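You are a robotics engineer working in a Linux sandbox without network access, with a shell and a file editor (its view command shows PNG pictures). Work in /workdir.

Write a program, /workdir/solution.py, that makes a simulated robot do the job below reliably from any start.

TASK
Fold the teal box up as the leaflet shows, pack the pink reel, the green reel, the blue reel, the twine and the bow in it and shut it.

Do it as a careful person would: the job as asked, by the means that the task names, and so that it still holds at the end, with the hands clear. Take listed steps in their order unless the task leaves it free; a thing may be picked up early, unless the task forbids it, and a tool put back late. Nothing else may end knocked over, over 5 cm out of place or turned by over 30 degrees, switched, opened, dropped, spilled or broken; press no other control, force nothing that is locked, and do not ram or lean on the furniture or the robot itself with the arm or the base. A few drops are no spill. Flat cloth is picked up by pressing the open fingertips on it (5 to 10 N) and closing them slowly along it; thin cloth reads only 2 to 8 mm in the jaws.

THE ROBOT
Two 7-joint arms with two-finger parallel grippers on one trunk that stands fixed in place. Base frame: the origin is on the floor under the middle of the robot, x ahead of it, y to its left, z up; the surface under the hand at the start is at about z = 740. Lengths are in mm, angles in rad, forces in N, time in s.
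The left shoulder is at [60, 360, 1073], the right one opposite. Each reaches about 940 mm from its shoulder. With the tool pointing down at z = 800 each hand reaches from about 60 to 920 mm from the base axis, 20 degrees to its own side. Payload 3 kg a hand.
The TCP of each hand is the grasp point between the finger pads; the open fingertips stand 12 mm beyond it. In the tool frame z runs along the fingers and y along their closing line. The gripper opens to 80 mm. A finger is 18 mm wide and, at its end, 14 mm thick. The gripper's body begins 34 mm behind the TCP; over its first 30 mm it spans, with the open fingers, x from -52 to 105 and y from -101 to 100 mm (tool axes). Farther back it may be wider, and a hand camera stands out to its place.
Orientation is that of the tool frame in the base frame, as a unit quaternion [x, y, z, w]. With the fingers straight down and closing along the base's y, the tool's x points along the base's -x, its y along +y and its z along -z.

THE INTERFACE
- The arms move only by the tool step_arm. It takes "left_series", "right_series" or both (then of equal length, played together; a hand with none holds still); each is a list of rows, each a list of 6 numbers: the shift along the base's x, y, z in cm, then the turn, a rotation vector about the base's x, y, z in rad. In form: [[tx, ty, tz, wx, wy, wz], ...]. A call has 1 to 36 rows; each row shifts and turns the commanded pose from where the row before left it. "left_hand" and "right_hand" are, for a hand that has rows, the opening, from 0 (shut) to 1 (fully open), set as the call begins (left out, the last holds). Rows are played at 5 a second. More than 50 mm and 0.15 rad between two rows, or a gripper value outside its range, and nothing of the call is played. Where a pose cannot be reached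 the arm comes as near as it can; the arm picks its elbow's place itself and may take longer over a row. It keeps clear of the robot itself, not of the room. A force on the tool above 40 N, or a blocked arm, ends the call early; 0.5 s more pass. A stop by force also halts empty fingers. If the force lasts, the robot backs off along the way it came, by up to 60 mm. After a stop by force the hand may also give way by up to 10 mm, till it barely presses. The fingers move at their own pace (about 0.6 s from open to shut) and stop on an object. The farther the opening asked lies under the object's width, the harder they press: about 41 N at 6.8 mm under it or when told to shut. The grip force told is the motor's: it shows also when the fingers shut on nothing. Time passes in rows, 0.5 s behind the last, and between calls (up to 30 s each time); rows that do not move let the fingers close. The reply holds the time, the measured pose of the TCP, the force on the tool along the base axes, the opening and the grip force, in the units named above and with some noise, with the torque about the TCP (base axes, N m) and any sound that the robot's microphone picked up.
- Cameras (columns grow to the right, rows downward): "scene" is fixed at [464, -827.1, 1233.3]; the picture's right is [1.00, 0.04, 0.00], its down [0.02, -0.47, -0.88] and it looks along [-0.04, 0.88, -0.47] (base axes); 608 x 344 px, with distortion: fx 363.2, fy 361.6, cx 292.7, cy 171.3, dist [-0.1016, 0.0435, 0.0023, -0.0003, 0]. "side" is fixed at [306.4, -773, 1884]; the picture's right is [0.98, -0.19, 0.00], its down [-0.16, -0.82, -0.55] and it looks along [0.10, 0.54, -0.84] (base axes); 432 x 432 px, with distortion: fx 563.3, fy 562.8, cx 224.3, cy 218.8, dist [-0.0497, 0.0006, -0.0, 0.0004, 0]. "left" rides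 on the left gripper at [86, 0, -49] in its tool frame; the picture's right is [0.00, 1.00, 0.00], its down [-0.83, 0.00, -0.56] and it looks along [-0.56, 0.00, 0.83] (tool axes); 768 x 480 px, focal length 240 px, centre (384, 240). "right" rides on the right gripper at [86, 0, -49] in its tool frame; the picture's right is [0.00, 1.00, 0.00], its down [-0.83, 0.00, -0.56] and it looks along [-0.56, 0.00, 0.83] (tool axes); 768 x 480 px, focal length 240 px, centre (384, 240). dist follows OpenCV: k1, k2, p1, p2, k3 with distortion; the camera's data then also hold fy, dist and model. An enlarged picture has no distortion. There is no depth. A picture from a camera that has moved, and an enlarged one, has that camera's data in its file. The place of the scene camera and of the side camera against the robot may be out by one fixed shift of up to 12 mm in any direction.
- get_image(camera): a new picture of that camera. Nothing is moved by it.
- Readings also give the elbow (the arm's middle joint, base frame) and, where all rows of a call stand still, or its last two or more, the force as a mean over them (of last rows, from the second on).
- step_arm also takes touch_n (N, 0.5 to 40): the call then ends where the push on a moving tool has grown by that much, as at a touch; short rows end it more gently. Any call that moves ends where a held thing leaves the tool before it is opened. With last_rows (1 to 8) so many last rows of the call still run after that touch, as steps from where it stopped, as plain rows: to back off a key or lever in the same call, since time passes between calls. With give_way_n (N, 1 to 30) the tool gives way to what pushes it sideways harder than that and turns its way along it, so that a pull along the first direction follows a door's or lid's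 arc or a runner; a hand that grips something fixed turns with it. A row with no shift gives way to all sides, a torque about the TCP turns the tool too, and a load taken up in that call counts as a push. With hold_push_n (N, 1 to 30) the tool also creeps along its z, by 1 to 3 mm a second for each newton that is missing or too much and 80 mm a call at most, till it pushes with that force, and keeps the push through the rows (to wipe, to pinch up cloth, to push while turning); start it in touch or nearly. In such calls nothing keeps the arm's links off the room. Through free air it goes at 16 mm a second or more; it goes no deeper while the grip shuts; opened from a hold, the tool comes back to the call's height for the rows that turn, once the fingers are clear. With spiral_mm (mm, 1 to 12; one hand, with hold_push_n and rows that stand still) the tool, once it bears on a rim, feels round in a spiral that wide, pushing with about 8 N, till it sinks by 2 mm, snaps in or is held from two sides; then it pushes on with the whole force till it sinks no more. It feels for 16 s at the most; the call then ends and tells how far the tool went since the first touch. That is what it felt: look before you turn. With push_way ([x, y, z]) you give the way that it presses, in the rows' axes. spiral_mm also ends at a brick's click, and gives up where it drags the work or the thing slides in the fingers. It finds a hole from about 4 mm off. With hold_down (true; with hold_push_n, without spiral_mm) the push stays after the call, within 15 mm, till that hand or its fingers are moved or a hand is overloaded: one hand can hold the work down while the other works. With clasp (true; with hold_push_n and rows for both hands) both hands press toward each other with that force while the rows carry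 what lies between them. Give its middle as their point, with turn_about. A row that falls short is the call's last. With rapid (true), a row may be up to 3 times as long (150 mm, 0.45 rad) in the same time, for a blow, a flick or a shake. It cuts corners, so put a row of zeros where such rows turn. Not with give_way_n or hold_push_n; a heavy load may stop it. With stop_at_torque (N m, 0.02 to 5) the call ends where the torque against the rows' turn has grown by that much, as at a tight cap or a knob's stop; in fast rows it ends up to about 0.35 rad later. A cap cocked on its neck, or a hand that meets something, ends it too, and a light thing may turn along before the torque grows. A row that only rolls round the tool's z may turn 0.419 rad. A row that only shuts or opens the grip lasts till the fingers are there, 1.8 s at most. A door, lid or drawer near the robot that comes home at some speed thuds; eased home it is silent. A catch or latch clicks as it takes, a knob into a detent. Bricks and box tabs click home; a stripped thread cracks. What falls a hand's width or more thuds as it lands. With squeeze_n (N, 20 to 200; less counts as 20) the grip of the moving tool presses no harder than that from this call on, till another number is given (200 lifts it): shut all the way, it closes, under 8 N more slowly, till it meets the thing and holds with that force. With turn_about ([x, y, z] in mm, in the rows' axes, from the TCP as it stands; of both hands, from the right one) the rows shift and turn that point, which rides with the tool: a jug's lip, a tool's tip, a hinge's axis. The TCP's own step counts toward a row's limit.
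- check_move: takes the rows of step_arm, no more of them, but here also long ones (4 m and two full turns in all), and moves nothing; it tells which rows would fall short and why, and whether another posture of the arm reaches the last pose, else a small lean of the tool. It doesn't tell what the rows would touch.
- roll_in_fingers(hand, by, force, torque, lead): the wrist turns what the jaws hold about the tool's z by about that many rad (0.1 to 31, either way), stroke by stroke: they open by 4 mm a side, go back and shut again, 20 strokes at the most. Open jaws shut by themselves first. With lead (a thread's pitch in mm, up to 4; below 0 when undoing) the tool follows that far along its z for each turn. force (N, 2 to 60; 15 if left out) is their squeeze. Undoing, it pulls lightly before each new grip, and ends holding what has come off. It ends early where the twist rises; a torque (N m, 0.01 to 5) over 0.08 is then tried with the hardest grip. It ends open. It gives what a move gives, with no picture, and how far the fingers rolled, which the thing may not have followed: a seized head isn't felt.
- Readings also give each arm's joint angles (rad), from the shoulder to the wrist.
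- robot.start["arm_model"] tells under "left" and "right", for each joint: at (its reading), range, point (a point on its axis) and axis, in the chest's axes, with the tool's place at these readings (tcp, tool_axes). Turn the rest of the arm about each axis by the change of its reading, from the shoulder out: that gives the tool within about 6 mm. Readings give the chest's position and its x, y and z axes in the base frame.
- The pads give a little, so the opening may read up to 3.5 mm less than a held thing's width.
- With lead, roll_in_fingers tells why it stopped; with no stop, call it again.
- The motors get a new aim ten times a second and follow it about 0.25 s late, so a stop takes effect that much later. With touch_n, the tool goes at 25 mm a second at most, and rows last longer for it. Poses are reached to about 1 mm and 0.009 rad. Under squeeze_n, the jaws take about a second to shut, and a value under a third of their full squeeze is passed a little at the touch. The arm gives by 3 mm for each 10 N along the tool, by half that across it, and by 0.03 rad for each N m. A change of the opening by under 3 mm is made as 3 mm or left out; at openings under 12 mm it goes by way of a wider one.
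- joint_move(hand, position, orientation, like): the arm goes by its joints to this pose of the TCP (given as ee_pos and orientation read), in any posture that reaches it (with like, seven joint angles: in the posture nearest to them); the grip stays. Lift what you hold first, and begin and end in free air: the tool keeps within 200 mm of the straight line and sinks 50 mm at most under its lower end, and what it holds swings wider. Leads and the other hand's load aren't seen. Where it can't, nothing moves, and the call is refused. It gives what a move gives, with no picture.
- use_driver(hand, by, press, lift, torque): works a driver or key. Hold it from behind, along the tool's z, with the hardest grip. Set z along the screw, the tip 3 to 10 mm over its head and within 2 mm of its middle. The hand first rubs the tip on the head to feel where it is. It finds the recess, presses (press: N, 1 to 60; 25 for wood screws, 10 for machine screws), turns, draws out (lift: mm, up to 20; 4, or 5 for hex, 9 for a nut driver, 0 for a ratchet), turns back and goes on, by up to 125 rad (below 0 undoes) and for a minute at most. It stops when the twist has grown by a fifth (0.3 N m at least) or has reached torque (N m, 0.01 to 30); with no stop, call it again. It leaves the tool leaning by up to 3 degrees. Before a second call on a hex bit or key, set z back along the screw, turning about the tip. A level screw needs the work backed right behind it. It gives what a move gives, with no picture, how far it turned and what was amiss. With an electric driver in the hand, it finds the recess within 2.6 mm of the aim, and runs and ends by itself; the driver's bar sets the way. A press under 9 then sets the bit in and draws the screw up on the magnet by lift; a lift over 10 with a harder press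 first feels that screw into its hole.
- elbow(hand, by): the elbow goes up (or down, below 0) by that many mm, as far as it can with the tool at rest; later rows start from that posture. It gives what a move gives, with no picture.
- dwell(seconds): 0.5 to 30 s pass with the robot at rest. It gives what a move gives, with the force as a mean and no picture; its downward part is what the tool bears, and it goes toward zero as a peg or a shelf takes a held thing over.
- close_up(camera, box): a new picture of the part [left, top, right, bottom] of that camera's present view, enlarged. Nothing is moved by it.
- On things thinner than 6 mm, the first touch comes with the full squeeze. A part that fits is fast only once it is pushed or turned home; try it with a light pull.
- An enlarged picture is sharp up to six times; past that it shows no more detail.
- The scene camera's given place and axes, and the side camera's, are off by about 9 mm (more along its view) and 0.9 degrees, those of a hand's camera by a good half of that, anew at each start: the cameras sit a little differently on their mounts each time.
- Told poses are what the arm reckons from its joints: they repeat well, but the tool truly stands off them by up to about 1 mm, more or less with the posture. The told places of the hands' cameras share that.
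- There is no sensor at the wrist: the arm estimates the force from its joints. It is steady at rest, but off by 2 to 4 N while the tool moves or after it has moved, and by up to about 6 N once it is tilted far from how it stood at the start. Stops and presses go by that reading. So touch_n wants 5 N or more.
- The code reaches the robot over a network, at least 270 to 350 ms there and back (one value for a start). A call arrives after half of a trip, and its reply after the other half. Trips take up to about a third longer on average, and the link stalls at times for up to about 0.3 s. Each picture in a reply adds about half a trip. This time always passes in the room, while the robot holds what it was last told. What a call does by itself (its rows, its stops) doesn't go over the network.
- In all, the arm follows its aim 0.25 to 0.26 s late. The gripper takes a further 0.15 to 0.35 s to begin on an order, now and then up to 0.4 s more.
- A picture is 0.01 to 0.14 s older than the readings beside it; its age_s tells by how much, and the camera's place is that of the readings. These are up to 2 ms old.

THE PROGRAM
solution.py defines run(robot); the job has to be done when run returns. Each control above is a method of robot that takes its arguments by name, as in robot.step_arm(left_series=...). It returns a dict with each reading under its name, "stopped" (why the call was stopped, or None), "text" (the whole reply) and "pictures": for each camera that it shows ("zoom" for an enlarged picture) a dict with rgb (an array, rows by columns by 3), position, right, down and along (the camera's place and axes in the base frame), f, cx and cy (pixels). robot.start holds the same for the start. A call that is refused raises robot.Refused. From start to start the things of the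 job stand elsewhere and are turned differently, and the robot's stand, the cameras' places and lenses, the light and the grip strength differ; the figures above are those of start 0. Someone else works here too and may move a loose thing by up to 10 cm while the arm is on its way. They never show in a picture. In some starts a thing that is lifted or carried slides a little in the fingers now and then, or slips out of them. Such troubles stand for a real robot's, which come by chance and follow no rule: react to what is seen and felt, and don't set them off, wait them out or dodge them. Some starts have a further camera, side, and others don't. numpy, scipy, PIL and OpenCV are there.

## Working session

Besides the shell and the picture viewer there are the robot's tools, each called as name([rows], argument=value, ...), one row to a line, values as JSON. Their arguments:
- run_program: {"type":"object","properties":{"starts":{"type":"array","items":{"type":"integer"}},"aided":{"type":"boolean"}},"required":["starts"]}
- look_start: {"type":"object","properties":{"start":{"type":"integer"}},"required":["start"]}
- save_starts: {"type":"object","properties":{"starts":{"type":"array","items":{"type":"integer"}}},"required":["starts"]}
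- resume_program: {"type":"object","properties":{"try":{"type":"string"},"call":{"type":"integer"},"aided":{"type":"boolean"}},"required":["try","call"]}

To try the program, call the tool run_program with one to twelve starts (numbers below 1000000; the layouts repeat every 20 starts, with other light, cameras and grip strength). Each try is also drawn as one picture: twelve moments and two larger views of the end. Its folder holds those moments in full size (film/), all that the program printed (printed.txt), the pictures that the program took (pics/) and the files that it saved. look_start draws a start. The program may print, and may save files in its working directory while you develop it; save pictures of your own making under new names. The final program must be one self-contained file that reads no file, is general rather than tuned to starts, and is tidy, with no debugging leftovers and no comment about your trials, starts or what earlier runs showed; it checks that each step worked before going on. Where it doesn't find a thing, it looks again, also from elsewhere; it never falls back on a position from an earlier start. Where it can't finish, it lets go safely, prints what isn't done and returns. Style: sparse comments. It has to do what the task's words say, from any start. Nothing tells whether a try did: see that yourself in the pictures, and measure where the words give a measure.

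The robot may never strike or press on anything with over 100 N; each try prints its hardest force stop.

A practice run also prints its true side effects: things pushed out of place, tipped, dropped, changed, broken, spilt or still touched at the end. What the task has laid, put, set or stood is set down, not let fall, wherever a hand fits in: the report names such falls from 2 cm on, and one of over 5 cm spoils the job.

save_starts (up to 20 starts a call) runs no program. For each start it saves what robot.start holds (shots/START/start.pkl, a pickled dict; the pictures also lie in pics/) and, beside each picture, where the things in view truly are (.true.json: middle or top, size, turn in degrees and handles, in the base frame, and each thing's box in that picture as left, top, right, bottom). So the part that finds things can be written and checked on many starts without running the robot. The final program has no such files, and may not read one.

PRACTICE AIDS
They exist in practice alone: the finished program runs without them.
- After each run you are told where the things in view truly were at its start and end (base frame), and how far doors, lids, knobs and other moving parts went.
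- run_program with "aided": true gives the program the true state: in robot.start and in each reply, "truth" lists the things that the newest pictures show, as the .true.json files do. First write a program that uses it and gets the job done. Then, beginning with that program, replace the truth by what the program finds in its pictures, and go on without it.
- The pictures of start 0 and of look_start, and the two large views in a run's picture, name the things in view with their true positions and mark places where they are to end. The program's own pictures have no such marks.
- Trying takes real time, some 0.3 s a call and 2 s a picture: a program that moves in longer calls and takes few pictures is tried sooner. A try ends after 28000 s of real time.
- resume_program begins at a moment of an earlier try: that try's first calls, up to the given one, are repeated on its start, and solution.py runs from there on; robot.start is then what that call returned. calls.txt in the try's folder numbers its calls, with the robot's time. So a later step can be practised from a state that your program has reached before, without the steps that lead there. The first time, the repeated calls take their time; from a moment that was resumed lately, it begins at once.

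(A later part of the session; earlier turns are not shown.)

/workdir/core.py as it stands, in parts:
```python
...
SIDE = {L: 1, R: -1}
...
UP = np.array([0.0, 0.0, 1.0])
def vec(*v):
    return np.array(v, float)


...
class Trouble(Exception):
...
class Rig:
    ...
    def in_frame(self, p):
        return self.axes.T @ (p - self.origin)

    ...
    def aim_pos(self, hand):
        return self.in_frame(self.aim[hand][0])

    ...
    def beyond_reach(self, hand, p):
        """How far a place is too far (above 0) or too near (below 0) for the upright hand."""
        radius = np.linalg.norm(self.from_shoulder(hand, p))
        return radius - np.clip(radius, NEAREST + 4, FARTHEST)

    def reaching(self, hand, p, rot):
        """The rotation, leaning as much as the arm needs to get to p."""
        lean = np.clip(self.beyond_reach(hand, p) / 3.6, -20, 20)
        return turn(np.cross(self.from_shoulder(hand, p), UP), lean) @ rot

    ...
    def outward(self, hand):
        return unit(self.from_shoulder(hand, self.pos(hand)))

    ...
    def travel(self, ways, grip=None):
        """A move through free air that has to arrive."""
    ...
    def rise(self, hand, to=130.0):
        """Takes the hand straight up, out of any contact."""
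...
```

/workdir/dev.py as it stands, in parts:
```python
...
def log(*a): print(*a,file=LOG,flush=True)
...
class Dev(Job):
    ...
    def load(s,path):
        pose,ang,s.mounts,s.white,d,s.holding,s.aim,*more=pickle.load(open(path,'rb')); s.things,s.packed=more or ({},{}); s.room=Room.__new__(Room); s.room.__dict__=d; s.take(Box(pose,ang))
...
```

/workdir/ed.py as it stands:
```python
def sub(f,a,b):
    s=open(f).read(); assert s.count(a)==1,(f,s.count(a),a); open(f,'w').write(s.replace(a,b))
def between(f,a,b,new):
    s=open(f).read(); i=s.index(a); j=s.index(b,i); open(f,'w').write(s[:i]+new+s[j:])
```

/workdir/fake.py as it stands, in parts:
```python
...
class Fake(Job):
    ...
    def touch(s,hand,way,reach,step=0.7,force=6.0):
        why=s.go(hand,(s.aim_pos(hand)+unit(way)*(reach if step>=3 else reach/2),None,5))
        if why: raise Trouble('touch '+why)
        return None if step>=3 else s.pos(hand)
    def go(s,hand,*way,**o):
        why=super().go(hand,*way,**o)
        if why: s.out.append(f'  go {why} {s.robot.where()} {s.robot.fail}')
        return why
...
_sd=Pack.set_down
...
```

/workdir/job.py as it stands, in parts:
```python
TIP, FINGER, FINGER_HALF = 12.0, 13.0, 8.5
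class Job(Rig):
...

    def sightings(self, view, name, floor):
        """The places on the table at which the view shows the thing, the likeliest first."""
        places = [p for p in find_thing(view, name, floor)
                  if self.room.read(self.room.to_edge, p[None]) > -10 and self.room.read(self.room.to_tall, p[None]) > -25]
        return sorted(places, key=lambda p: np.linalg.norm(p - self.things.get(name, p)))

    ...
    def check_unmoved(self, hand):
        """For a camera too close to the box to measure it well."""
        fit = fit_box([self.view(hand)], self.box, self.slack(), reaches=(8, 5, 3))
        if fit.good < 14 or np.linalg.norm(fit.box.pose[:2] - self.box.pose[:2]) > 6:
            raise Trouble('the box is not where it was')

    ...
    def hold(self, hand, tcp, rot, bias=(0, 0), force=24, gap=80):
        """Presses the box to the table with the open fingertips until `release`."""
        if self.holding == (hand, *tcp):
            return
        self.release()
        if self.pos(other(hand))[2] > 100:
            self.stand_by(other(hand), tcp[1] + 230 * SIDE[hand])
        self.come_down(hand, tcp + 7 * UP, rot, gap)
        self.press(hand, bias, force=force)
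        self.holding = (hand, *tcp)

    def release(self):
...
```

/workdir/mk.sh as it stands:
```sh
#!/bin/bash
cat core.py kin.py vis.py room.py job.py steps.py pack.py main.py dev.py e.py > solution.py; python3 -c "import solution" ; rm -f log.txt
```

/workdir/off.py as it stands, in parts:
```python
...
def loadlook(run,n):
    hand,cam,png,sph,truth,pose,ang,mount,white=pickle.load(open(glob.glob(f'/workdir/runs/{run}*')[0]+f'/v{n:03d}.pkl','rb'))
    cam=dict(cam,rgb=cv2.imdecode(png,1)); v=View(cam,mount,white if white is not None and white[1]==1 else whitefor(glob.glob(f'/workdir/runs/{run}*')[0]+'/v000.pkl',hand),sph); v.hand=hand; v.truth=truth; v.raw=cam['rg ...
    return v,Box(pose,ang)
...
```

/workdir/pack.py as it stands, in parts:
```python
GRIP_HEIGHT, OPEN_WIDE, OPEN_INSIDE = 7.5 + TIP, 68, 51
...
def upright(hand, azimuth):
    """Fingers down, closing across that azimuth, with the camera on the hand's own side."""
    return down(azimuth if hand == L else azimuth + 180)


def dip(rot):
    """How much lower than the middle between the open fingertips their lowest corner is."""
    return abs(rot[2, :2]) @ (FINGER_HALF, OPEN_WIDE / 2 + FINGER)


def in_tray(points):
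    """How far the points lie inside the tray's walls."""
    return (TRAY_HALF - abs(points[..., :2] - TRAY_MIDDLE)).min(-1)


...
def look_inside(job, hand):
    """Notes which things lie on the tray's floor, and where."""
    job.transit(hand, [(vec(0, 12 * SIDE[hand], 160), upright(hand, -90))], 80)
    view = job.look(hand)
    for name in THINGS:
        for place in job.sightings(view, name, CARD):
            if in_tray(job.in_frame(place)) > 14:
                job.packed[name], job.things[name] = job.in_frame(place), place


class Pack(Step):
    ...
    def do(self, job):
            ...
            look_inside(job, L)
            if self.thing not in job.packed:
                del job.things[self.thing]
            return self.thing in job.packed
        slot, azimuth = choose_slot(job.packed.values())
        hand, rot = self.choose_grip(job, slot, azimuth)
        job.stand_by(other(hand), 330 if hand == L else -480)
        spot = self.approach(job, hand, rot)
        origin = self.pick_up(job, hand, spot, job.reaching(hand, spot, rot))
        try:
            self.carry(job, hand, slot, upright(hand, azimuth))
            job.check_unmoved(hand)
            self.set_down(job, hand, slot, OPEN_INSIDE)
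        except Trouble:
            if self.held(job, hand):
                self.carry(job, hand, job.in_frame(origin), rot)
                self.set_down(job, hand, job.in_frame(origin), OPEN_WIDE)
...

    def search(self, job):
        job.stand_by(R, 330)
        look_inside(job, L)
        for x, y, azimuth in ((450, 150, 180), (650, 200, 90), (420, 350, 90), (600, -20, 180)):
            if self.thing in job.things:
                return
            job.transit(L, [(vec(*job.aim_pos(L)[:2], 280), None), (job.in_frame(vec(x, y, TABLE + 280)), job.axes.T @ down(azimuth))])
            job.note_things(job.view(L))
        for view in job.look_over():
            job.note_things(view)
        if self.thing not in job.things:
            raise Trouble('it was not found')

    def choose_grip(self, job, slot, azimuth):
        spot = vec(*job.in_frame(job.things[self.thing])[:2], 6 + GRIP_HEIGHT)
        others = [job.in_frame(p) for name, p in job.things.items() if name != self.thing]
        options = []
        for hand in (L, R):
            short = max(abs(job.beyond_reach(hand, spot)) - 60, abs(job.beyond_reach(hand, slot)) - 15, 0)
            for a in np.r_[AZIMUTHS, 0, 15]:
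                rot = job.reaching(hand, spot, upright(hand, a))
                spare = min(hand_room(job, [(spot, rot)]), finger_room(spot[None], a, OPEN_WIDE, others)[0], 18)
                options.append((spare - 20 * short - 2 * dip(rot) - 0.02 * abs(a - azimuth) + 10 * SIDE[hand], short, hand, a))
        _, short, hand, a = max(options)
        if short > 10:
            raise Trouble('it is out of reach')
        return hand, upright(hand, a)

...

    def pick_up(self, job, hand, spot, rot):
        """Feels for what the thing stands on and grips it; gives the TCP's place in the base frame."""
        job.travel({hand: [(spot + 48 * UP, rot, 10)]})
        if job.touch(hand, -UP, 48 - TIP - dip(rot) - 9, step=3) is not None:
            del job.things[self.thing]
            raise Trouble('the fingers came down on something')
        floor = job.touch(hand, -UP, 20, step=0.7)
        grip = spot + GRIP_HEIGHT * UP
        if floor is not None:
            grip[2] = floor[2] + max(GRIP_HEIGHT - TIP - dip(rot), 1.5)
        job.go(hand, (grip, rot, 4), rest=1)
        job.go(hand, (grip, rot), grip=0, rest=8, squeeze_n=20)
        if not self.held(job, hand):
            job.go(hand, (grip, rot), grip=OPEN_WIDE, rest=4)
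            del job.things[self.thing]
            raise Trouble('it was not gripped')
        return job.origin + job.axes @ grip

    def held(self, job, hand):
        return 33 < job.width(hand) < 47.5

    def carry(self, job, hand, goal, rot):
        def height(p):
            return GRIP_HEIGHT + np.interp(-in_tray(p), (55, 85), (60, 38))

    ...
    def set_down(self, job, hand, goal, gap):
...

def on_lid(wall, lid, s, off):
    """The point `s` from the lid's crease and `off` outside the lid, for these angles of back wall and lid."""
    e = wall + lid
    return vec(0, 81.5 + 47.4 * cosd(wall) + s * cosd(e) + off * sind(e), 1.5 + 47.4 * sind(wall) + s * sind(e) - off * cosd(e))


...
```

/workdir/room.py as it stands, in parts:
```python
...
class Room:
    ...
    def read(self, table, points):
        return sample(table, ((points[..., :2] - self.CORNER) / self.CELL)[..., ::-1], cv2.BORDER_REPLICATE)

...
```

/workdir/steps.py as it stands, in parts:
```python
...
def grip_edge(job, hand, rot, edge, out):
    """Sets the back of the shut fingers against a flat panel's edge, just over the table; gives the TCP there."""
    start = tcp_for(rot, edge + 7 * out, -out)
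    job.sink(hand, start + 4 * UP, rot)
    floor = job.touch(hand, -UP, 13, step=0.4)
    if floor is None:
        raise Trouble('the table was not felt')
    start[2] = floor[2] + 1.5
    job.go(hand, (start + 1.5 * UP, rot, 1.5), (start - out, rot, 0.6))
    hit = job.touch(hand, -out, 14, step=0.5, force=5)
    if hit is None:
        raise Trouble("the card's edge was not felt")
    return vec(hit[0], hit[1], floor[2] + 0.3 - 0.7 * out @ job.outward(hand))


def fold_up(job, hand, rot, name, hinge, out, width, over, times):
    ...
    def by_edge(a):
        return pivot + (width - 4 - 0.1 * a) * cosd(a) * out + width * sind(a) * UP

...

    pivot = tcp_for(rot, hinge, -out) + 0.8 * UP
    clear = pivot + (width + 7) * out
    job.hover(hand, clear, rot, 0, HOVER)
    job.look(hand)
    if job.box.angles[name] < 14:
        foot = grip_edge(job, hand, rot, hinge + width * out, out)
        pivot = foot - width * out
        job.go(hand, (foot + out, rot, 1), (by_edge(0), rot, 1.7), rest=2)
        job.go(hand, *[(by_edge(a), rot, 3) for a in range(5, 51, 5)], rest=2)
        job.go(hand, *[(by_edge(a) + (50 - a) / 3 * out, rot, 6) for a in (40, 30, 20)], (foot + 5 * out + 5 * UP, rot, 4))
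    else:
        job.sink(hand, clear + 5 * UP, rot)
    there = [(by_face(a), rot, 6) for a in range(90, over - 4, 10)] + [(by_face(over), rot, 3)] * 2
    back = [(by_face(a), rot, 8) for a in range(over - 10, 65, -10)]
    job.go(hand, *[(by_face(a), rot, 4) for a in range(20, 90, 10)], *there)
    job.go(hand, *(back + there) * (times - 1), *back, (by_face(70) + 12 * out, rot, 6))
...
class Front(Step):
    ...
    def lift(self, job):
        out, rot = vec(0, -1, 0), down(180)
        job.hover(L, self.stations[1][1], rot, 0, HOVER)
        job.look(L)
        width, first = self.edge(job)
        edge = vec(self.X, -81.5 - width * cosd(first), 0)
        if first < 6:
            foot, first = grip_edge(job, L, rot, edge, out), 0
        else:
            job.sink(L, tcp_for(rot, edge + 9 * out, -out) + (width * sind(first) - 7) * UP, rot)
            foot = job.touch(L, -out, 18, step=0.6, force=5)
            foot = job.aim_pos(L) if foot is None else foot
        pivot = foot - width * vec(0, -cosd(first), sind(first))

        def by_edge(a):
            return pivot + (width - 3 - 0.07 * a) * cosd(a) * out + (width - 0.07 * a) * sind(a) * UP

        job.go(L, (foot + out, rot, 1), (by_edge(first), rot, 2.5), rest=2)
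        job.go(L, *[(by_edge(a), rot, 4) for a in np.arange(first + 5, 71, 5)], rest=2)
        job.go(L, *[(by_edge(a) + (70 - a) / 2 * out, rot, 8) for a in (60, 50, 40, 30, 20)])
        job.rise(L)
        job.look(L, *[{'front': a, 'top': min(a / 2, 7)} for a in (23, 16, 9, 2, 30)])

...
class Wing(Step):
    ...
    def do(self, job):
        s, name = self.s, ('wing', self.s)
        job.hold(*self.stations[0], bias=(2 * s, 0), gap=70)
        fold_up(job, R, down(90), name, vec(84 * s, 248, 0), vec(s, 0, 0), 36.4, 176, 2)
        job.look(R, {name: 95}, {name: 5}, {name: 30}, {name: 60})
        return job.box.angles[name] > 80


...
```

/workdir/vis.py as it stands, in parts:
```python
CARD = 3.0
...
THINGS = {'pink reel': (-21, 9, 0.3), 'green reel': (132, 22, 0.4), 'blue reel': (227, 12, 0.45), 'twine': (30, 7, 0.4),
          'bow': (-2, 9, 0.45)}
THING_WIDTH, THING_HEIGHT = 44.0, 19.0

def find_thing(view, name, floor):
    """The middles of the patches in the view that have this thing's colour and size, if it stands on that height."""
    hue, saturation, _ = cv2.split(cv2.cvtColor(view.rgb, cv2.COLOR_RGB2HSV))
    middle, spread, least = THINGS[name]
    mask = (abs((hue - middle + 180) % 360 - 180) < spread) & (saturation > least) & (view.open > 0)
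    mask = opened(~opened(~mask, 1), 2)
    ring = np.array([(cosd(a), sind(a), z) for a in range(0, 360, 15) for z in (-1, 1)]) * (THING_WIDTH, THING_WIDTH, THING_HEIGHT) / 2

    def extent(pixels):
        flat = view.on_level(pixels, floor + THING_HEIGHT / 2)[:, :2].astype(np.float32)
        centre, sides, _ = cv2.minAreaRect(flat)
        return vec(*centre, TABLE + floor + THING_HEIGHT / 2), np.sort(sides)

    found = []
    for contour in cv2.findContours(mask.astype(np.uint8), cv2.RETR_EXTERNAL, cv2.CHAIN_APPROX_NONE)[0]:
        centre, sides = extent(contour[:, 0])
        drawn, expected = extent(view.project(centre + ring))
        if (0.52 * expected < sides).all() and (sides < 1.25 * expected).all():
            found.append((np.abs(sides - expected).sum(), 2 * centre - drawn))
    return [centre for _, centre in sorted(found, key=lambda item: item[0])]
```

```bash
cd /workdir && for s in 104 106 109; do echo == $s; awk '/^STEP 9/{p=1} /^STEP 10/{p=0} p' runs/075_start$s/log.txt | grep -v "hop\|transit\|sink" | sed 's/ be[+-]=[0-9/]*//g; s/ s[+-]=[0-9/]*//g' | cut -c3-150; done
```

```text
== 104
EP 9 the near wing t838 [547.9,-100.6,179.1]
look v42 r moved[-0.3,-0.5,0.1] err[0.5,-0.9,0.1] w-=95/95 flap=50/51
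  t852 go l[-1.8,145.8,17.0] e[1.3,2.8,-0.6] F[6.2,-2.9,24.7] g70 R[140.7,247.9,12.1] e[0.0,0.0,0.0] F[-0.7,-1.2,0.9] g0 touch
  t854 go l[-1.8,145.8,17.1] e[1.3,2.8,-0.5] F[6.0,-2.0,24.2] g70 R[139.6,247.2,13.6] e[0.2,-0.8,0.0] F[-0.0,1.1,1.2] g0 
  t859 go l[-3.2,145.8,17.1] e[-0.1,2.8,-0.5] F[3.5,-1.3,23.9] g70 R[132.8,248.3,13.9] e[0.0,0.0,0.0] F[0.1,-0.4,0.5] g0 touch
  t861 go l[-4.1,145.6,17.0] e[-1.0,2.5,-0.6] F[1.7,-1.4,24.3] g70 R[130.7,248.7,12.6] e[1.9,0.5,-0.5] F[7.3,2.5,0.7] g0 
  t866 go l[-6.8,144.5,17.4] e[-3.7,1.5,-0.2] F[-3.5,-1.6,23.2] g70 R[114.2,248.3,40.6] e[0.2,0.0,-0.4] F[0.3,0.4,1.2] g0 
  t869 go l[-6.8,144.5,17.4] e[-3.7,1.5,-0.2] F[-3.4,-1.3,23.3] g70 R[137.7,247.8,18.3] e[-0.1,-0.4,0.2] F[0.2,-0.6,2.1] g0 
  t875 go l[-8.3,144.0,17.0] e[-5.2,1.0,-0.6] F[-5.2,-3.3,24.2] g69 R[67.2,246.7,16.4] e[0.2,-1.6,1.2] F[0.8,-1.5,3.6] g0 
  t884 go l[-8.2,144.1,17.0] e[-5.1,1.1,-0.6] F[-5.1,-3.3,24.1] g69 R[119.6,247.3,35.9] e[0.4,-1.0,-0.4] F[-0.8,0.1,0.7] g0 
  t887 go l[-8.2,144.1,17.0] e[-5.1,1.1,-0.6] F[-5.1,-2.3,24.4] g69 R[119.0,247.2,129.3] e[-0.2,-1.0,-0.7] F[-0.9,-0.5,0.6] g0 
look v43 r moved[-0.7,3.0,3.1] err[0.2,-0.9,0.3] w-=95/95 w+=8/5 flap=50/51
look v44 r moved[0.1,0.0,0.1] err[0.1,-0.9,0.3] w-=95/95 w+=8/5 flap=50/51
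  t899 go l[-0.6,147.5,17.0] e[-4.9,1.5,-0.6] F[-4.8,-1.5,24.4] g69 R[140.4,247.6,12.0] e[0.0,0.0,0.0] F[-0.2,0.0,3.3] g0 touch
  t902 go l[-0.5,147.5,17.0] e[-4.8,1.5,-0.6] F[-4.7,-1.5,24.6] g69 R[139.3,248.5,13.9] e[-0.1,0.5,0.4] F[0.8,-0.5,1.0] g0 
  t906 go l[-0.5,147.5,17.0] e[-4.8,1.5,-0.6] F[-5.1,-1.6,24.5] g69 R[133.7,249.0,13.6] e[0.0,0.0,0.0] F[2.5,0.7,1.2] g0 touch
  t909 go l[-0.5,147.4,17.0] e[-4.9,1.4,-0.6] F[-5.5,-1.3,24.2] g69 R[132.3,248.9,12.9] e[2.6,-0.1,-0.1] F[9.4,2.1,2.2] g0 
  t914 go l[-0.6,147.4,17.0] e[-5.0,1.4,-0.6] F[-5.2,-1.5,24.3] g69 R[115.7,249.0,40.6] e[0.8,-0.1,-0.3] F[4.6,-0.3,1.0] g0 
  t916 go l[-0.6,147.4,17.0] e[-5.0,1.4,-0.6] F[-5.1,-1.8,24.8] g69 R[137.9,249.1,18.1] e[-0.8,0.0,0.1] F[0.3,-1.2,0.0] g0 
  t922 go l[-0.6,147.4,17.0] e[-5.0,1.4,-0.6] F[-5.5,-1.2,24.1] g69 R[68.2,248.8,18.0] e[0.3,-0.2,2.9] F[6.0,0.4,9.5] g0 
  t932 go l[-0.5,147.4,17.0] e[-4.9,1.4,-0.6] F[-5.2,-1.1,23.7] g69 R[120.3,249.0,36.1] e[0.1,-0.1,-0.1] F[0.5,0.6,0.8] g0 
  t934 go l[-0.5,147.4,17.0] e[-4.9,1.4,-0.6] F[-4.8,-1.7,24.7] g69 R[119.7,249.3,129.7] e[-0.5,0.3,-0.3] F[0.8,-0.9,-0.3] g0 
look v45 r moved[-0.0,0.4,0.1] err[-0.8,-1.3,0.4] w-=95/95 w+=95/98 flap=50/51
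== 106
EP 9 the near wing t929 [549.8,-102.8,178.9]
look v45 r moved[-1.2,-0.5,0.1] err[2.4,1.3,-0.0] w-=94/96 flap=49/50
  t944 go l[-3.6,142.6,16.8] e[1.4,2.5,-0.6] F[5.2,-0.4,24.9] g70 R[140.4,247.6,11.9] e[0.0,0.0,0.0] F[-0.7,1.5,-0.4] g0 touch
  t946 go l[-3.6,142.6,16.8] e[1.4,2.5,-0.6] F[4.9,0.2,24.2] g70 R[139.4,248.0,12.9] e[-0.0,0.0,-0.5] F[-0.7,0.4,0.3] g0 
  t951 go l[-3.6,142.6,16.8] e[1.4,2.5,-0.6] F[5.2,-0.2,24.8] g70 R[132.4,248.0,13.4] e[0.0,0.0,0.0] F[-0.6,0.1,0.5] g0 touch
  t953 go l[-4.8,142.1,17.1] e[0.3,2.0,-0.3] F[2.7,0.2,23.6] g70 R[129.4,248.6,12.5] e[1.0,0.6,-0.4] F[3.9,0.6,0.2] g0 
  t958 go l[-9.0,141.2,17.0] e[-3.9,1.1,-0.4] F[-1.7,-2.9,25.1] g69 R[113.2,247.2,40.5] e[-0.4,-0.7,-0.3] F[-0.2,1.4,-0.1] g0 
  t961 go l[-9.0,141.2,17.0] e[-3.9,1.1,-0.4] F[-1.9,-3.4,25.1] g69 R[137.1,248.0,17.9] e[-0.3,-0.0,0.0] F[-1.2,0.7,-0.2] g0 
  t967 go l[-8.9,141.2,17.0] e[-3.8,1.1,-0.4] F[-2.1,-2.5,24.6] g69 R[66.2,247.6,15.5] e[-0.4,-0.4,0.5] F[-0.0,1.1,2.0] g0 
  t976 go l[-8.9,141.2,17.0] e[-3.8,1.1,-0.4] F[-2.1,-3.1,24.8] g69 R[118.2,247.3,35.0] e[-0.6,-0.7,-1.1] F[-1.3,0.4,0.1] g0 
  t978 go l[-8.9,141.3,17.0] e[-3.8,1.2,-0.4] F[-2.1,-2.1,24.3] g69 R[118.4,247.1,128.9] e[-0.4,-0.9,-1.1] F[-0.3,0.1,0.3] g0 
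look v46 r moved[1.4,1.4,1.8] err[2.0,1.8,-0.2] w-=94/95 w+=8/6 flap=49/50
look v47 r moved[-0.6,0.2,0.1] err[2.6,1.6,-0.1] w-=94/95 w+=8/6 flap=49/50
  t992 go l[-3.2,143.1,17.0] e[-3.7,1.3,-0.4] F[-1.7,-2.8,25.2] g69 R[140.3,247.7,11.7] e[0.0,0.0,0.0] F[-0.5,1.0,0.2] g0 touch
  t995 go l[-3.2,143.1,17.0] e[-3.7,1.3,-0.4] F[-2.1,-2.6,24.8] g69 R[139.5,248.3,13.1] e[0.1,0.3,-0.1] F[-0.9,1.4,0.0] g0 
  t999 go l[-3.2,143.1,17.0] e[-3.7,1.3,-0.4] F[-2.0,-2.7,24.9] g69 R[132.1,248.0,12.9] e[0.0,0.0,0.0] F[1.0,1.2,-0.7] g0 touch
  t1002 go l[-3.2,143.1,17.1] e[-3.7,1.3,-0.3] F[-2.6,-2.3,24.4] g69 R[130.4,248.0,12.6] e[2.3,0.0,-0.1] F[9.4,2.1,0.2] g0 
  t1007 go l[-3.4,143.1,17.1] e[-3.9,1.3,-0.3] F[-2.4,-2.4,24.4] g69 R[114.5,248.2,40.0] e[1.2,0.2,-0.6] F[2.3,-1.2,-2.8] g0 
  t1009 go l[-3.4,143.1,17.0] e[-3.9,1.3,-0.4] F[-2.4,-3.2,24.9] g69 R[136.7,248.7,18.4] e[-0.4,0.7,0.7] F[-0.5,1.6,0.0] g0 
  t1016 go l[-3.4,143.1,17.1] e[-3.9,1.3,-0.3] F[-2.7,-1.9,24.2] g69 R[66.4,248.7,17.3] e[0.1,0.7,2.5] F[0.8,-1.2,6.6] g0 
  t1025 go l[-3.3,143.1,17.0] e[-3.8,1.3,-0.4] F[-2.2,-1.8,24.5] g69 R[118.5,249.0,35.6] e[-0.0,1.0,-0.3] F[-1.3,-0.4,0.0] g0 
  t1027 go l[-3.3,143.1,17.1] e[-3.8,1.3,-0.3] F[-2.6,-1.7,23.8] g69 R[118.4,248.7,129.9] e[-0.1,0.7,-0.1] F[-0.9,0.1,-0.2] g0 
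look v48 r moved[0.9,0.2,0.0] err[1.7,1.4,-0.1] w-=94/95 w+=94/98 flap=49/50
== 109
EP 9 the near wing t891 [566.5,-90.9,179.1]
look v45 r moved[-0.9,-0.7,0.1] err[0.5,-0.3,0.2] w-=95/96 flap=50/51
  t905 go l[-0.6,144.9,16.5] e[0.8,2.7,-0.4] F[5.9,0.5,23.4] g70 R[140.5,248.1,12.3] e[0.0,0.0,0.0] F[-0.3,-0.9,3.4] g0 touch
  t907 go l[-0.6,144.9,16.5] e[0.8,2.7,-0.4] F[6.0,0.7,23.2] g70 R[139.4,248.0,13.6] e[-0.0,-0.0,-0.2] F[0.3,-0.7,0.2] g0 
  t911 go l[-1.3,145.0,16.7] e[0.1,2.9,-0.2] F[5.2,0.8,23.3] g70 R[133.3,248.2,13.8] e[0.0,0.0,0.0] F[1.1,-1.1,-0.5] g0 touch
  t913 go l[-1.9,144.4,16.6] e[-0.6,2.3,-0.3] F[2.5,1.3,23.7] g70 R[130.8,248.4,13.3] e[1.5,0.2,0.0] F[8.0,1.6,2.8] g0 
  t918 go l[-5.0,143.8,16.6] e[-3.7,1.7,-0.3] F[-1.2,-0.4,22.9] g70 R[114.2,247.8,40.9] e[-0.3,-0.4,-0.3] F[0.7,0.3,-1.8] g0 
  t921 go l[-5.0,143.8,16.6] e[-3.7,1.7,-0.3] F[-0.9,-0.5,23.0] g70 R[138.1,248.1,18.0] e[-0.2,-0.1,-0.3] F[-0.7,-0.6,0.6] g0 
  t927 go l[-5.0,143.8,16.6] e[-3.7,1.7,-0.3] F[-1.0,-0.2,22.9] g70 R[67.0,246.7,15.7] e[-0.5,-1.5,0.3] F[-1.5,-1.1,3.7] g0 
  t936 go l[-4.9,143.9,16.6] e[-3.6,1.8,-0.3] F[-1.3,-0.3,22.6] g70 R[119.2,247.1,35.9] e[-0.5,-1.1,-0.6] F[-1.8,-0.2,-1.4] g0 
  t939 go l[-4.9,143.9,16.6] e[-3.6,1.8,-0.3] F[0.3,-1.3,25.4] g70 R[119.7,247.3,129.6] e[-0.0,-0.9,-0.4] F[0.6,-3.1,0.0] g0 
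look v46 r moved[0.5,1.6,1.5] err[-0.1,-0.9,-0.4] w-=95/95 w+=7/5 flap=50/50
look v47 r moved[-0.8,0.8,0.2] err[0.7,-1.7,-0.2] w-=95/94 w+=7/5 flap=50/49
  t952 go l[-1.0,146.4,16.6] e[-3.5,1.9,-0.3] F[-0.0,-0.8,24.0] g70 R[140.9,248.2,12.5] e[0.0,0.0,0.0] F[1.4,-0.6,1.8] g0 touch
  t954 go l[-1.0,146.4,16.6] e[-3.5,1.9,-0.3] F[-0.3,-0.4,23.4] g70 R[138.9,247.8,13.7] e[-0.5,-0.2,-0.3] F[-1.7,-0.7,1.6] g0 
  t958 go l[-1.0,146.4,16.6] e[-3.5,1.9,-0.3] F[-0.3,-0.7,23.1] g70 R[133.8,248.0,14.2] e[0.0,0.0,0.0] F[0.2,0.2,-2.0] g0 touch
  t960 go l[-1.2,146.4,16.6] e[-3.7,1.9,-0.3] F[-0.8,-0.2,22.8] g70 R[131.7,247.9,13.0] e[1.9,-0.1,-0.5] F[9.0,-1.2,0.9] g0 
  t965 go l[-1.5,146.4,16.6] e[-4.0,1.9,-0.3] F[-1.3,-0.3,23.0] g70 R[116.3,248.3,40.2] e[1.3,0.3,-1.2] F[7.2,-0.8,-3.4] g0 
  t968 go l[-1.5,146.4,16.6] e[-4.0,1.9,-0.3] F[-2.5,-0.3,23.1] g70 R[138.4,248.5,18.5] e[-0.4,0.5,0.0] F[-0.9,-1.3,1.9] g0 
  t974 go l[-1.5,146.4,16.6] e[-4.0,1.9,-0.3] F[-2.4,-0.2,24.0] g70 R[68.8,248.9,17.8] e[0.8,0.9,2.2] F[6.5,1.1,10.1] g0 
  t983 go l[-1.5,146.4,16.6] e[-4.0,1.9,-0.3] F[-2.1,-0.9,24.5] g70 R[119.5,249.0,35.7] e[-0.8,1.0,-1.0] F[-2.5,0.2,-1.5] g0 
  t985 go l[-1.5,146.4,16.6] e[-4.0,1.9,-0.3] F[-1.8,-0.4,24.5] g70 R[120.3,249.6,129.1] e[-0.0,1.7,-0.9] F[0.6,-0.5,-1.9] g0 
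look v48 r moved[1.3,0.9,0.1] err[-0.7,-2.6,-0.1] w-=95/94 w+=95/98 flap=50/48
```

```bash
cd /workdir && cat > t17.py <<'E'
import glob,pickle,numpy as np,sys,json
names=('pink reel','green reel','blue reel','twine','bow','gift wrap work board','box leaflet','yellow t-shirt','teal box')
for d in sorted(sum([glob.glob(f'runs/{p}_*') for p in sys.argv[1:]],[])):
    s=int(d.split('start')[1])%20; T={}
    for f in glob.glob(f'shots/{s}/pics/*.true.json'):
        j=json.load(open(f)); j=j if isinstance(j,list) else j.get('things',j)
        for t in j: T[t['name']]=np.array(t['centre'])
    out=[]; held=[]
    for f in sorted(glob.glob(d+'/v*.pkl')):
        for t in pickle.load(open(f,'rb'))[4] or []:
            n=t['name']; c=np.array(t['centre'])
            if n in names and n in T:
                if n=='teal box' and int(f[-7:-4])>6: continue
                if n in names[:5] and c[2]>790: held.append(f"{c[2]:.0f}/{t.get('tilt')}")
                if np.linalg.norm(c-T[n])>4 and (n not in names[:5] or 754<c[2]<760 or c[2]<751): out.append(f"{n}@{f[-7:-4]}:{np.round(c-T[n]).tolist()}"); T[n]=c
    print(d[5:],*out,'|',*held)
E
python3 t17.py 066 069 071 075
```

```text
Traceback (most recent call last):
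  File "/workdir/t17.py", line 7, in <module>
    for t in j: T[t['name']]=np.array(t['centre'])
                                      ~^^^^^^^^^^
KeyError: 'centre'
```

```bash
cd /workdir && sed -i "s/for t in j: T\[t\['name'\]\]=np.array(t\['centre'\])/T.update({t['name']:np.array(t['centre']) for t in j if 'centre' in t})/; s/n=t\['name'\]; c=np.array(t\['centre'\])/n=t['name']; c=np.array(t.get('centre',(0,0,0)))/" t17.py && python3 t17.py 066 069 071 075 | cut -c1-250
```

```text
066_start60 |
066_start63 | 809/0 809/0 809/0 809/0 809/0 809/0
066_start65 |
066_start69 |
066_start73 |
066_start79 |
069_start69 |
071_start80 |
071_start81 | 809/0 809/0 810/0 803/0 810/0
071_start82 | 809/0 809/0 809/0 809/0 809/0
071_start85 |
071_start88 |
071_start93 | 809/0 810/0 809/0 810/0 809/0
071_start97 | 809/0 809/0 809/0 810/0 810/0
071_start99 | 810/0 810/0 809/0 810/0 809/0
075_start100 | 810/8 809/0 809/0 809/0 810/0
075_start104 | 809/0 810/0 810/0 809/0 810/0
075_start105 | 809/0 809/0 807/0 810/0 809/0
075_start106 | 810/0 809/0 809/0 809/0 809/0
075_start107 | 809/0 809/0 809/0 810/0 809/0
075_start108 | 809/0 809/0 809/0 809/0 811/13
075_start109 | 810/0 810/0 810/0 810/0 809/0
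075_start113 | 809/0 810/0 806/0 809/0 810/0
```

```bash
cd /workdir && cat off.py | head -60; cat fake.py | head -100
```

```text
import pickle,glob,json,sys,time
for f in ('core','kin','vis','room'): exec(open(f'/workdir/{f}.py').read())
np.set_printoptions(precision=2,suppress=True,linewidth=170)
def whitefor(path,hand):
    return white_of(cv2.imdecode(pickle.load(open(path[:-8]+('v000.pkl' if hand==L else 'v001.pkl'),'rb'))[2],1))
def loadv(path,mounts=None):
    hand,cam,png,sph,truth=pickle.load(open(path,'rb'))[:5]
    cam=dict(cam,rgb=cv2.imdecode(png,1))
    v=View(cam,(mounts or {}).get(hand,np.zeros(6)),whitefor(path,hand),sph); v.hand=hand; v.truth=truth; v.raw=cam['rgb']
    return v
def startv(s,hand):
    S=pickle.load(open(f'/workdir/shots/{s}/start.pkl','rb'))
    other=R if hand==L else L
    pose=lambda h:(np.array(S[h+'_ee_pos']),Rot.from_quat(S[h+'_orientation']).as_matrix())
    parts=[finger_spheres(*pose(h),80) for h in (L,R)]+[Arm(S,other).spheres(np.array(S[other+'_joint angles']))]
    v=View(S['pictures'][hand],np.zeros(6),white_of(S['pictures'][hand]['rgb']),[np.concatenate(c) for c in zip(*parts)]); v.hand=hand; v.raw=S['pictures'][hand]['rgb']
    return v
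def save(ims,cols,name='pics/m.png'):
    ims=[np.ascontiguousarray(i) for i in ims]
    while len(ims)%cols: ims.append(np.zeros_like(ims[0]))
    cv2.imwrite(name,np.vstack([np.hstack(ims[i:i+cols]) for i in range(0,len(ims),cols)])[...,::-1])
def truth(s):
    return {t['name']:t for f in glob.glob(f'/workdir/shots/{s%20}/pics/*.true.json') for t in json.load(open(f))['things']}
def tbox(s):
    b=truth(s)['teal box']; return Box((*b['centre'][:2],b['yaw']))
def roompic(room,s=None):
    im=np.zeros((*room.SHAPE,3),np.uint8); im[room.to_edge>0]=(170,170,170); im[room.to_thing<=0]=(60,60,220); im[room.to_tall<=0]=(220,60,60)
    if hasattr(room,'dbg'): im[room.dbg[2]]=im[room.dbg[2]]//2+np.array((0,70,70),np.uint8)
    if s is not None:
        T=truth(s)
        for n,col in (('box leaflet',(255,255,0)),('gift wrap work board',(0,255,0))):
            if n not in T: continue
            t=T[n]; c=vec(*t['centre'][:2]); r=turn(UP,t['yaw'])[:2,:2]
            P=np.array([c+r@(vec(a,b)*t['size'][:2]/2) for a,b in ((1,1),(1,-1),(-1,-1),(-1,1))])
            cv2.polylines(im,[np.round((P-room.CORNER)/4)[:,::-1].astype(np.int32)],True,col)
    return np.ascontiguousarray(im[::-1,::-1])
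SURV={s:f'runs/061_start{s}' for s in (40,43,44,47,48,51,52,54,56,57,58,59)}; SURV.update({21:'runs/060_start21',26:'runs/060_start26'})
SURV.update({s:f'runs/066_start{s}' for s in (60,63,65,69,73,79)})
def survey(s):
    mounts={h:np.zeros(6) for h in (L,R)}
    vs=[loadv(f,mounts) for f in sorted(glob.glob(SURV[s]+'/v00[0-5].pkl'))]
    f=fit_box(vs,tbox(s),{},list(mounts.values()),(14,10,6,3,3)); box,q=f.box,f.good/(f.good+f.bad)
    return vs,box,q,mounts
def loadlook(run,n):
    hand,cam,png,sph,truth,pose,ang,mount,white=pickle.load(open(glob.glob(f'/workdir/runs/{run}*')[0]+f'/v{n:03d}.pkl','rb'))
    cam=dict(cam,rgb=cv2.imdecode(png,1)); v=View(cam,mount,white if white is not None and white[1]==1 else whitefor(glob.glob(f'/workdir/runs/{run}*')[0]+'/v000.pkl',hand),sph); v.hand=hand; v.truth=truth; v.raw=cam['rgb']; v.white=white
    return v,Box(pose,ang)
def slack_of(b): return {n:4.0 if abs(a)>3 else 0.7 for n,a in b.angles.items()}
def overlay(v,box,gain=1.5):
    im=np.clip(v.raw*gain,0,255).astype(np.uint8); im[v.open==0]//=2
    for f in box.faces()[::2]: cv2.polylines(im,[np.round(v.project(f)*16).astype(np.int32)],True,(255,255,0),1,cv2.LINE_AA,4)
    (o,p,pix,n),t=match_outline(v,box,3)
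    for u in pix: cv2.circle(im,tuple(np.round(u).astype(int).tolist()),2,(255,0,0),-1)
    P,tr,fo,off=v.dbg
    for u in P[tr&(~fo|(abs(off)>1.8))]: cv2.circle(im,tuple(np.round(u).astype(int).tolist()),3,(255,0,255),1)
    return im
"""Offline kinematic stand-in: python3 fake.py [seeds] [layouts...]"""
import pickle,glob,json,sys,time,traceback,os
os.environ['OMP_NUM_THREADS']='1'; os.environ['OPENBLAS_NUM_THREADS']='1'
for f in ('core','kin','vis','room','job','steps','pack','main'): exec(compile(open(f'/workdir/{f}.py').read(),f,'exec'))
cv2.setNumThreads(1)
np.set_printoptions(precision=2,suppress=True,linewidth=170)
ROOMS=pickle.load(open('/workdir/rooms.pkl','rb'))
class Robot:
    class Refused(Exception): pass
    def __init__(s,n):
        s.start=pickle.load(open(f'/workdir/shots/{n%20}/start.pkl','rb')); s.arms={h:Arm(s.start,h) for h in (L,R)}
        s.q={h:np.array(s.start[h+'_joint angles']) for h in (L,R)}; s.g={L:80,R:80}; s.t=0; s.sq=False; s.least=(1e9,''); s.tight=s.q2=(9,'')
    def reply(s,text='heard: click click'):
        r=dict(time=s.t,stopped=None,text=text)
        for h in (L,R):
            _,_,p,rot=s.arms[h].chain(s.q[h]); r.update({h+'_ee_pos':p,h+'_orientation':Rot.from_matrix(rot).as_quat(),h+'_force':[0,0,0],h+'_grip_width':s.g[h],h+'_joint angles':s.q[h]})
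        return r
    def watch(s):
        g=gap_between(*[s.arms[h].spheres(s.q[h]) for h in (L,R)]); r=min(s.arms[h].room(s.q[h]) for h in (L,R))
        if g<s.least[0]: s.least=(g,s.where())
        if s.step!='finding box' and s.where()[-12:]!='back wall:do' and min(s.q[h][1] for h in (L,R))<s.q2[0]: s.q2=(min(s.q[h][1] for h in (L,R)),s.where())
        if r<s.tight[0]: s.tight=(r,s.where()+str([h[0]+str(np.argmin(np.minimum(s.q[h]-s.arms[h].limits[:,0],s.arms[h].limits[:,1]-s.q[h]))+1) for h in (L,R) if s.arms[h].room(s.q[h])==r]))
    def where(s): return s.step+':'+'/'.join([f.name for f in traceback.extract_stack() if f.filename in ('job','steps','pack')][-2:])
    step=''; hops=0
    def step_arm(s,**a):
        hands=[h for h in (L,R) if h+'_series' in a]; s.sq|='squeeze_n' in a
        pose={h:s.arms[h].chain(s.q[h])[2:] for h in hands}; s.t+=0.9; text='heard: click click'
        for h in hands:
            if h+'_hand' in a: s.g[h]=max(a[h+'_hand']*80,43 if 'squeeze_n' in a else 3)
        for rows in zip(*[a[h+'_series'] for h in hands]):
            s.t+=0.2
            for h,row in zip(hands,rows):
                assert np.linalg.norm(row[:3])<=5 and np.linalg.norm(row[3:])<=0.15
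                pose[h]=(pose[h][0]+10*np.array(row[:3]),Rot.from_rotvec(row[3:]).as_matrix()@pose[h][1])
                q=s.arms[h].solve(*pose[h],s.q[h],0.05)
                if q is None: s.fail=(h,s.q[h].copy()); return s.reply('out of reach')
                s.q[h]=q
            s.watch()
        return s.reply()
    def joint_move(s,hand,position,like,orientation):
        s.t+=2; s.hops+=1; q=s.arms[hand].solve(np.array(position),Rot.from_quat(orientation).as_matrix(),np.array(like),0.05)
        if q is None: raise s.Refused()
        q0=s.q[hand]
        for k in np.linspace(0,1,8): s.q[hand]=q0+(q-q0)*k; s.watch()
        return s.reply()
    def dwell(s,seconds): s.t+=1; return s.reply()
class Fake(Job):
    def __init__(s,n,seed):
        r=Robot(n); r.start.update(r.reply()); super().__init__(r); s.rng=np.random.default_rng(seed); s.out=[]; s.slides=0
        d,pose,_=ROOMS[n]; s.room=Room.__new__(Room); s.room.__dict__=d; s.box=Box(pose); s.true=pose.copy()
        T={t['name']:t for f in glob.glob(f'/workdir/shots/{n%20}/pics/*.true.json') for t in json.load(open(f))['things']}
        s.real={k:np.array(T[k]['centre'],float) for k in THINGS if k in T}; s.things=dict(s.real)
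    def view(s,hand): s.last=s.robot.dwell(0.5); return hand
    pend=None
    def find_box(s):
        s.true=s.true if s.pend is None else s.pend; s.pend=None; s.look_over(); s.take(Box(s.true,s.box.angles)); return []
    def look(s,hand,*g):
        s.view(hand); s.true=s.true+s.rng.normal(0,1,3)*(.6,.6,.2); s.take(Box(s.true,{**s.box.angles,**(g[0] if g else {})}))
    def sightings(s,view,name,floor): return [s.real[name]] if name in s.real else []
    def touch(s,hand,way,reach,step=0.7,force=6.0):
        why=s.go(hand,(s.aim_pos(hand)+unit(way)*(reach if step>=3 else reach/2),None,5))
        if why: raise Trouble('touch '+why)
        return None if step>=3 else s.pos(hand)
    def go(s,hand,*way,**o):
        why=super().go(hand,*way,**o)
        if why: s.out.append(f'  go {why} {s.robot.where()} {s.robot.fail}')
        return why
    def slide(s,pose):
        s.slides+=1; s.pend=pose+s.rng.normal(0,1,3)*(5,3,1.5); super().slide(pose)
    def recover(s,e):
        s.out.append(f"  ! {s.robot.step} {e} @"+'/'.join(f.name for f in traceback.extract_tb(e.__traceback__)[1:5])+f' {s.box.pose} '+(str(s.robot.fail) if 'sent' in str(e) else '')); super().recover(e)
_sd=Pack.set_down
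def set_down(self,job,hand,goal,gap): _sd(self,job,hand,goal,gap); job.real[self.thing]=job.origin+job.axes@goal
Pack.set_down=set_down
CUR=[]
def fit_box(views,box,*a,**k): return Fit(box,100,0)
class Room(Room):
    def __init__(s,*a): s.__dict__=CUR[0].room.__dict__
def one(arg):
    n,seed=arg; j=Fake(n,seed); res='ok'
    import io,contextlib
    with contextlib.redirect_stdout(io.StringIO()):
        try:
            CUR[:]=[j]
            todo=[t for t in steps() if not isinstance(t,Pack) or t.thing in j.real]
            for k in range(len(todo)):
                j.robot.step=todo[k].name.replace('the ','')
                if seed and k and j.rng.random()<0.3: j.let_go(); j.find_box()
                attempt(j,todo[k:])
            j.let_go()
        except Trouble as e: res=f'FAIL {j.robot.step} {e}'
    return f"{n}/{seed} {res} t{j.robot.t:.0f} h{j.robot.hops} slides{j.slides} gap{j.robot.least[0]:.0f}@{j.robot.least[1].replace(' ','_')} lim{j.robot.tight[0]:.2f}@{j.robot.tight[1]} q2 {j.robot.q2[0]:.2f}@{j.robot.q2[1]}"+''.join('\n'+o for o in j.out[:3])
if __name__=='__main__':
    import multiprocessing as mp
    seeds=[int(a) for a in sys.argv[1].split(',')]; ns=[int(a) for a in sys.argv[2:]] or list({n%20:n for n in ROOMS}.values())
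    with mp.Pool(os.cpu_count()) as P:
        for r in P.imap(one,[(n,s) for n in ns for s in seeds]): print(r,flush=True)
```

```bash
cd /workdir && cat > t18.py <<'E'
from off import *
import re
names=list(THINGS); errs={n:[] for n in names}; miss=[]
for d in sorted(glob.glob('runs/07[15]_*')):
    L_=open(d+'/log.txt').read().split('\n'); run=d[5:]
    for i,l in enumerate(L_):
        m=re.match(r'  look v(\d+) [lr] ',l)
        if m and re.search(r'transit [LR]\[-?[01]\.\d,-?1[12]\.\d,1[56]\d',L_[i-1]):
            v,b=loadlook(run,int(m[1]))
            for t in v.truth:
                if t['name'] in names and np.linalg.norm(np.array(t['centre'][:2])-b.pose[:2])<80:
                    f=find_thing(v,t['name'],CARD)
                    if not f or np.linalg.norm(f[0][:2]-t['centre'][:2])>8: miss.append((run,m[1],t['name'],len(f)))
                    else: errs[t['name']].append(np.linalg.norm(f[0][:2]-t['centre'][:2]))
print(miss)
for n,e in errs.items(): print(n,len(e),np.round([np.mean(e),np.max(e)],1))
E
python3 t18.py
```

```text
[]
pink reel 65 [1.  2.2]
green reel 52 [1.8 4. ]
blue reel 39 [2.2 4.4]
twine 26 [1.  1.9]
bow 13 [3.3 5.2]
```

```bash
cd /workdir && cat > /tmp/p.py <<'E'
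from ed import *
sub('job.py',"if self.holding == (hand, *tcp):","if self.holding == (hand, *tcp, *bias):")
sub('job.py',"self.holding = (hand, *tcp)\n","self.holding = (hand, *tcp, *bias)\n")
sub('job.py','''    def sightings(self, view, name, floor):
        """The places on the table at which the view shows the thing, the likeliest first."""
        places = [p for p in find_thing(view, name, floor)
''','''    def sightings(self, view, name, floor, least=0.52):
        """The places on the table at which the view shows the thing, the likeliest first."""
        places = [p for p in find_thing(view, name, floor, least)
''')
sub('vis.py','''def find_thing(view, name, floor):
    """The middles of the patches in the view that have this thing's colour and size, if it stands on that height."""''',
'''def find_thing(view, name, floor, least=0.52):
    """The middles of the patches with this thing's colour and at least that share of its size, if it stands on that height."""''')
sub('vis.py',"middle, spread, least = THINGS[name]","middle, spread, palest = THINGS[name]")
sub('vis.py',"(saturation > least)","(saturation > palest)")
sub('vis.py',"(0.52 * expected < sides)","(least * expected < sides)")
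sub('steps.py','''    return vec(hit[0], hit[1], floor[2] + 0.3 - 0.7 * out @ job.outward(hand))
''','''    height = 0.3 - 0.7 * out @ job.outward(hand)  # pushing toward its shoulder, the arm gives way upward
    job.go(hand, (vec(*(hit + out)[:2], floor[2] + max(height, 0.5)), rot, 1))
    return vec(*hit[:2], floor[2] + height)
''')
sub('steps.py',"job.go(hand, (foot + out, rot, 1), (by_edge(0), rot, 1.7), rest=2)","job.go(hand, (by_edge(0), rot, 1.7), rest=2)")
sub('steps.py',"job.go(L, (foot + out, rot, 1), (by_edge(first), rot, 2.5), rest=2)","job.go(L, (by_edge(first), rot, 2.5), rest=2)")
sub('steps.py',"bias=(2 * s, 0), gap=70","bias=(2.5 * s, 0), gap=70")
sub('pack.py','''        for place in job.sightings(view, name, CARD):
            if in_tray(job.in_frame(place)) > 14:''','''        for place in job.sightings(view, name, CARD, 0.33):
            if in_tray(job.in_frame(place)) > 7:''')
between('pack.py',"        origin = self.pick_up(","    def search(",'''        rot = job.reaching(hand, spot, rot)
        del job.things[self.thing]
        origin = self.pick_up(job, hand, spot, rot)
        try:
            self.carry(job, hand, slot, upright(hand, azimuth))
            job.check_unmoved(hand)
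            self.set_down(job, hand, slot)
        except Trouble:
            self.put_back(job, hand, job.in_frame(origin), rot)
            raise
        look_inside(job, hand)
        return self.thing in job.packed

''')
sub('pack.py',"options.append((spare - 20 * short - 2 * dip(rot) - 0.02 * abs(a - azimuth) + 10 * SIDE[hand], short, hand, a))",
 "askew = abs(job.beyond_reach(hand, spot)) + 2 * dip(rot) + 0.02 * abs(a - azimuth)\n                options.append((spare - 20 * short - askew + 10 * SIDE[hand], short, hand, a))")
between('pack.py',"    def pick_up(","    def held(",'''    def pick_up(self, job, hand, spot, rot):
        """Feels for what the thing stands on and grips it; gives the TCP's place in the base frame."""
        grip = spot + THING_HEIGHT / 2 * UP - (GRIP_HEIGHT - THING_HEIGHT / 2) * rot[:, 2]
        job.travel({hand: [(grip + 29 * UP, rot, 10)]})
        if job.touch(hand, -UP, 27 - dip(rot), step=3) is not None:
            raise Trouble('the fingers came down on something')
        floor = job.touch(hand, -UP, 20, step=0.7)
        if floor is not None:
            grip[2] = floor[2] + max(GRIP_HEIGHT - TIP - dip(rot), 1.5)
        job.go(hand, (grip, rot, 4), rest=1)
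        job.go(hand, (grip, rot), grip=0, rest=8, squeeze_n=20)
        if not self.held(job, hand):
            job.go(hand, (grip, rot), grip=OPEN_WIDE, rest=4)
            raise Trouble('it was not gripped')
        return job.origin + job.axes @ grip

''')
sub('pack.py',"(55, 85), (60, 38))","(55, 85), (65, 40))")
between('pack.py',"    def set_down(","\n\ndef on_lid(",'''    def set_down(self, job, hand, goal):
        """Lowers the thing till it is felt to stand, which is sooner if it has slid in the fingers."""
        job.travel({hand: [(vec(*goal[:2], job.aim_pos(hand)[2]), None, 5)]})
        if job.touch(hand, -UP, job.aim_pos(hand)[2] - goal[2] - 15, step=4) is not None:
            raise Trouble('something is in the way')
        job.touch(hand, -UP, 20, step=0.7)
        if not self.held(job, hand):
            raise Trouble('it slipped out of the fingers')
        self.leave(job, hand, OPEN_INSIDE)

    def put_back(self, job, hand, origin, rot):
        if self.held(job, hand):
            with suppress(Trouble):
                self.carry(job, hand, origin, rot)
            with suppress(Overload):
                job.touch(hand, -UP, job.aim_pos(hand)[2] - TIP, step=1.5)
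            self.leave(job, hand, OPEN_WIDE)

    def leave(self, job, hand, gap):
        job.go(hand, (job.aim_pos(hand), None), grip=gap, rest=5)
        job.go(hand, (job.aim_pos(hand) + 50 * UP, None, 6))
        job.rise(hand)
''')
sub('fake.py',"def sightings(s,view,name,floor):","def sightings(s,view,name,floor,least=0):")
sub('fake.py',"def set_down(self,job,hand,goal,gap): _sd(self,job,hand,goal,gap);","def set_down(self,job,hand,goal): _sd(self,job,hand,goal);")
E
cat ed.py; python3 /tmp/p.py 2>&1 || (cp /tmp/p.py p_.py; python3 p_.py; rm p_.py); sed -n 88,125p pack.py
```

```text
def sub(f,a,b):
    s=open(f).read(); assert s.count(a)==1,(f,s.count(a),a); open(f,'w').write(s.replace(a,b))
def between(f,a,b,new):
    s=open(f).read(); i=s.index(a); j=s.index(b,i); open(f,'w').write(s[:i]+new+s[j:])
    def __init__(self, thing):
        self.thing, self.name = thing, 'packing the ' + thing

    def do(self, job):
        job.release()
        if self.thing in job.packed:
            return True
        if self.thing not in job.things:
            self.search(job)
        if in_tray(job.in_frame(job.things[self.thing])) > 0:
            job.stand_by(R, 330)
            look_inside(job, L)
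            if self.thing not in job.packed:
                del job.things[self.thing]
            return self.thing in job.packed
        slot, azimuth = choose_slot(job.packed.values())
        hand, rot = self.choose_grip(job, slot, azimuth)
        job.stand_by(other(hand), 330 if hand == L else -480)
        spot = self.approach(job, hand, rot)
        rot = job.reaching(hand, spot, rot)
        del job.things[self.thing]
        origin = self.pick_up(job, hand, spot, rot)
        try:
            self.carry(job, hand, slot, upright(hand, azimuth))
            job.check_unmoved(hand)
            self.set_down(job, hand, slot)
        except Trouble:
            self.put_back(job, hand, job.in_frame(origin), rot)
            raise
        look_inside(job, hand)
        return self.thing in job.packed

    def search(self, job):
        job.stand_by(R, 330)
        look_inside(job, L)
        for x, y, azimuth in ((450, 150, 180), (650, 200, 90), (420, 350, 90), (600, -20, 180)):
            if self.thing in job.things:
                return
```

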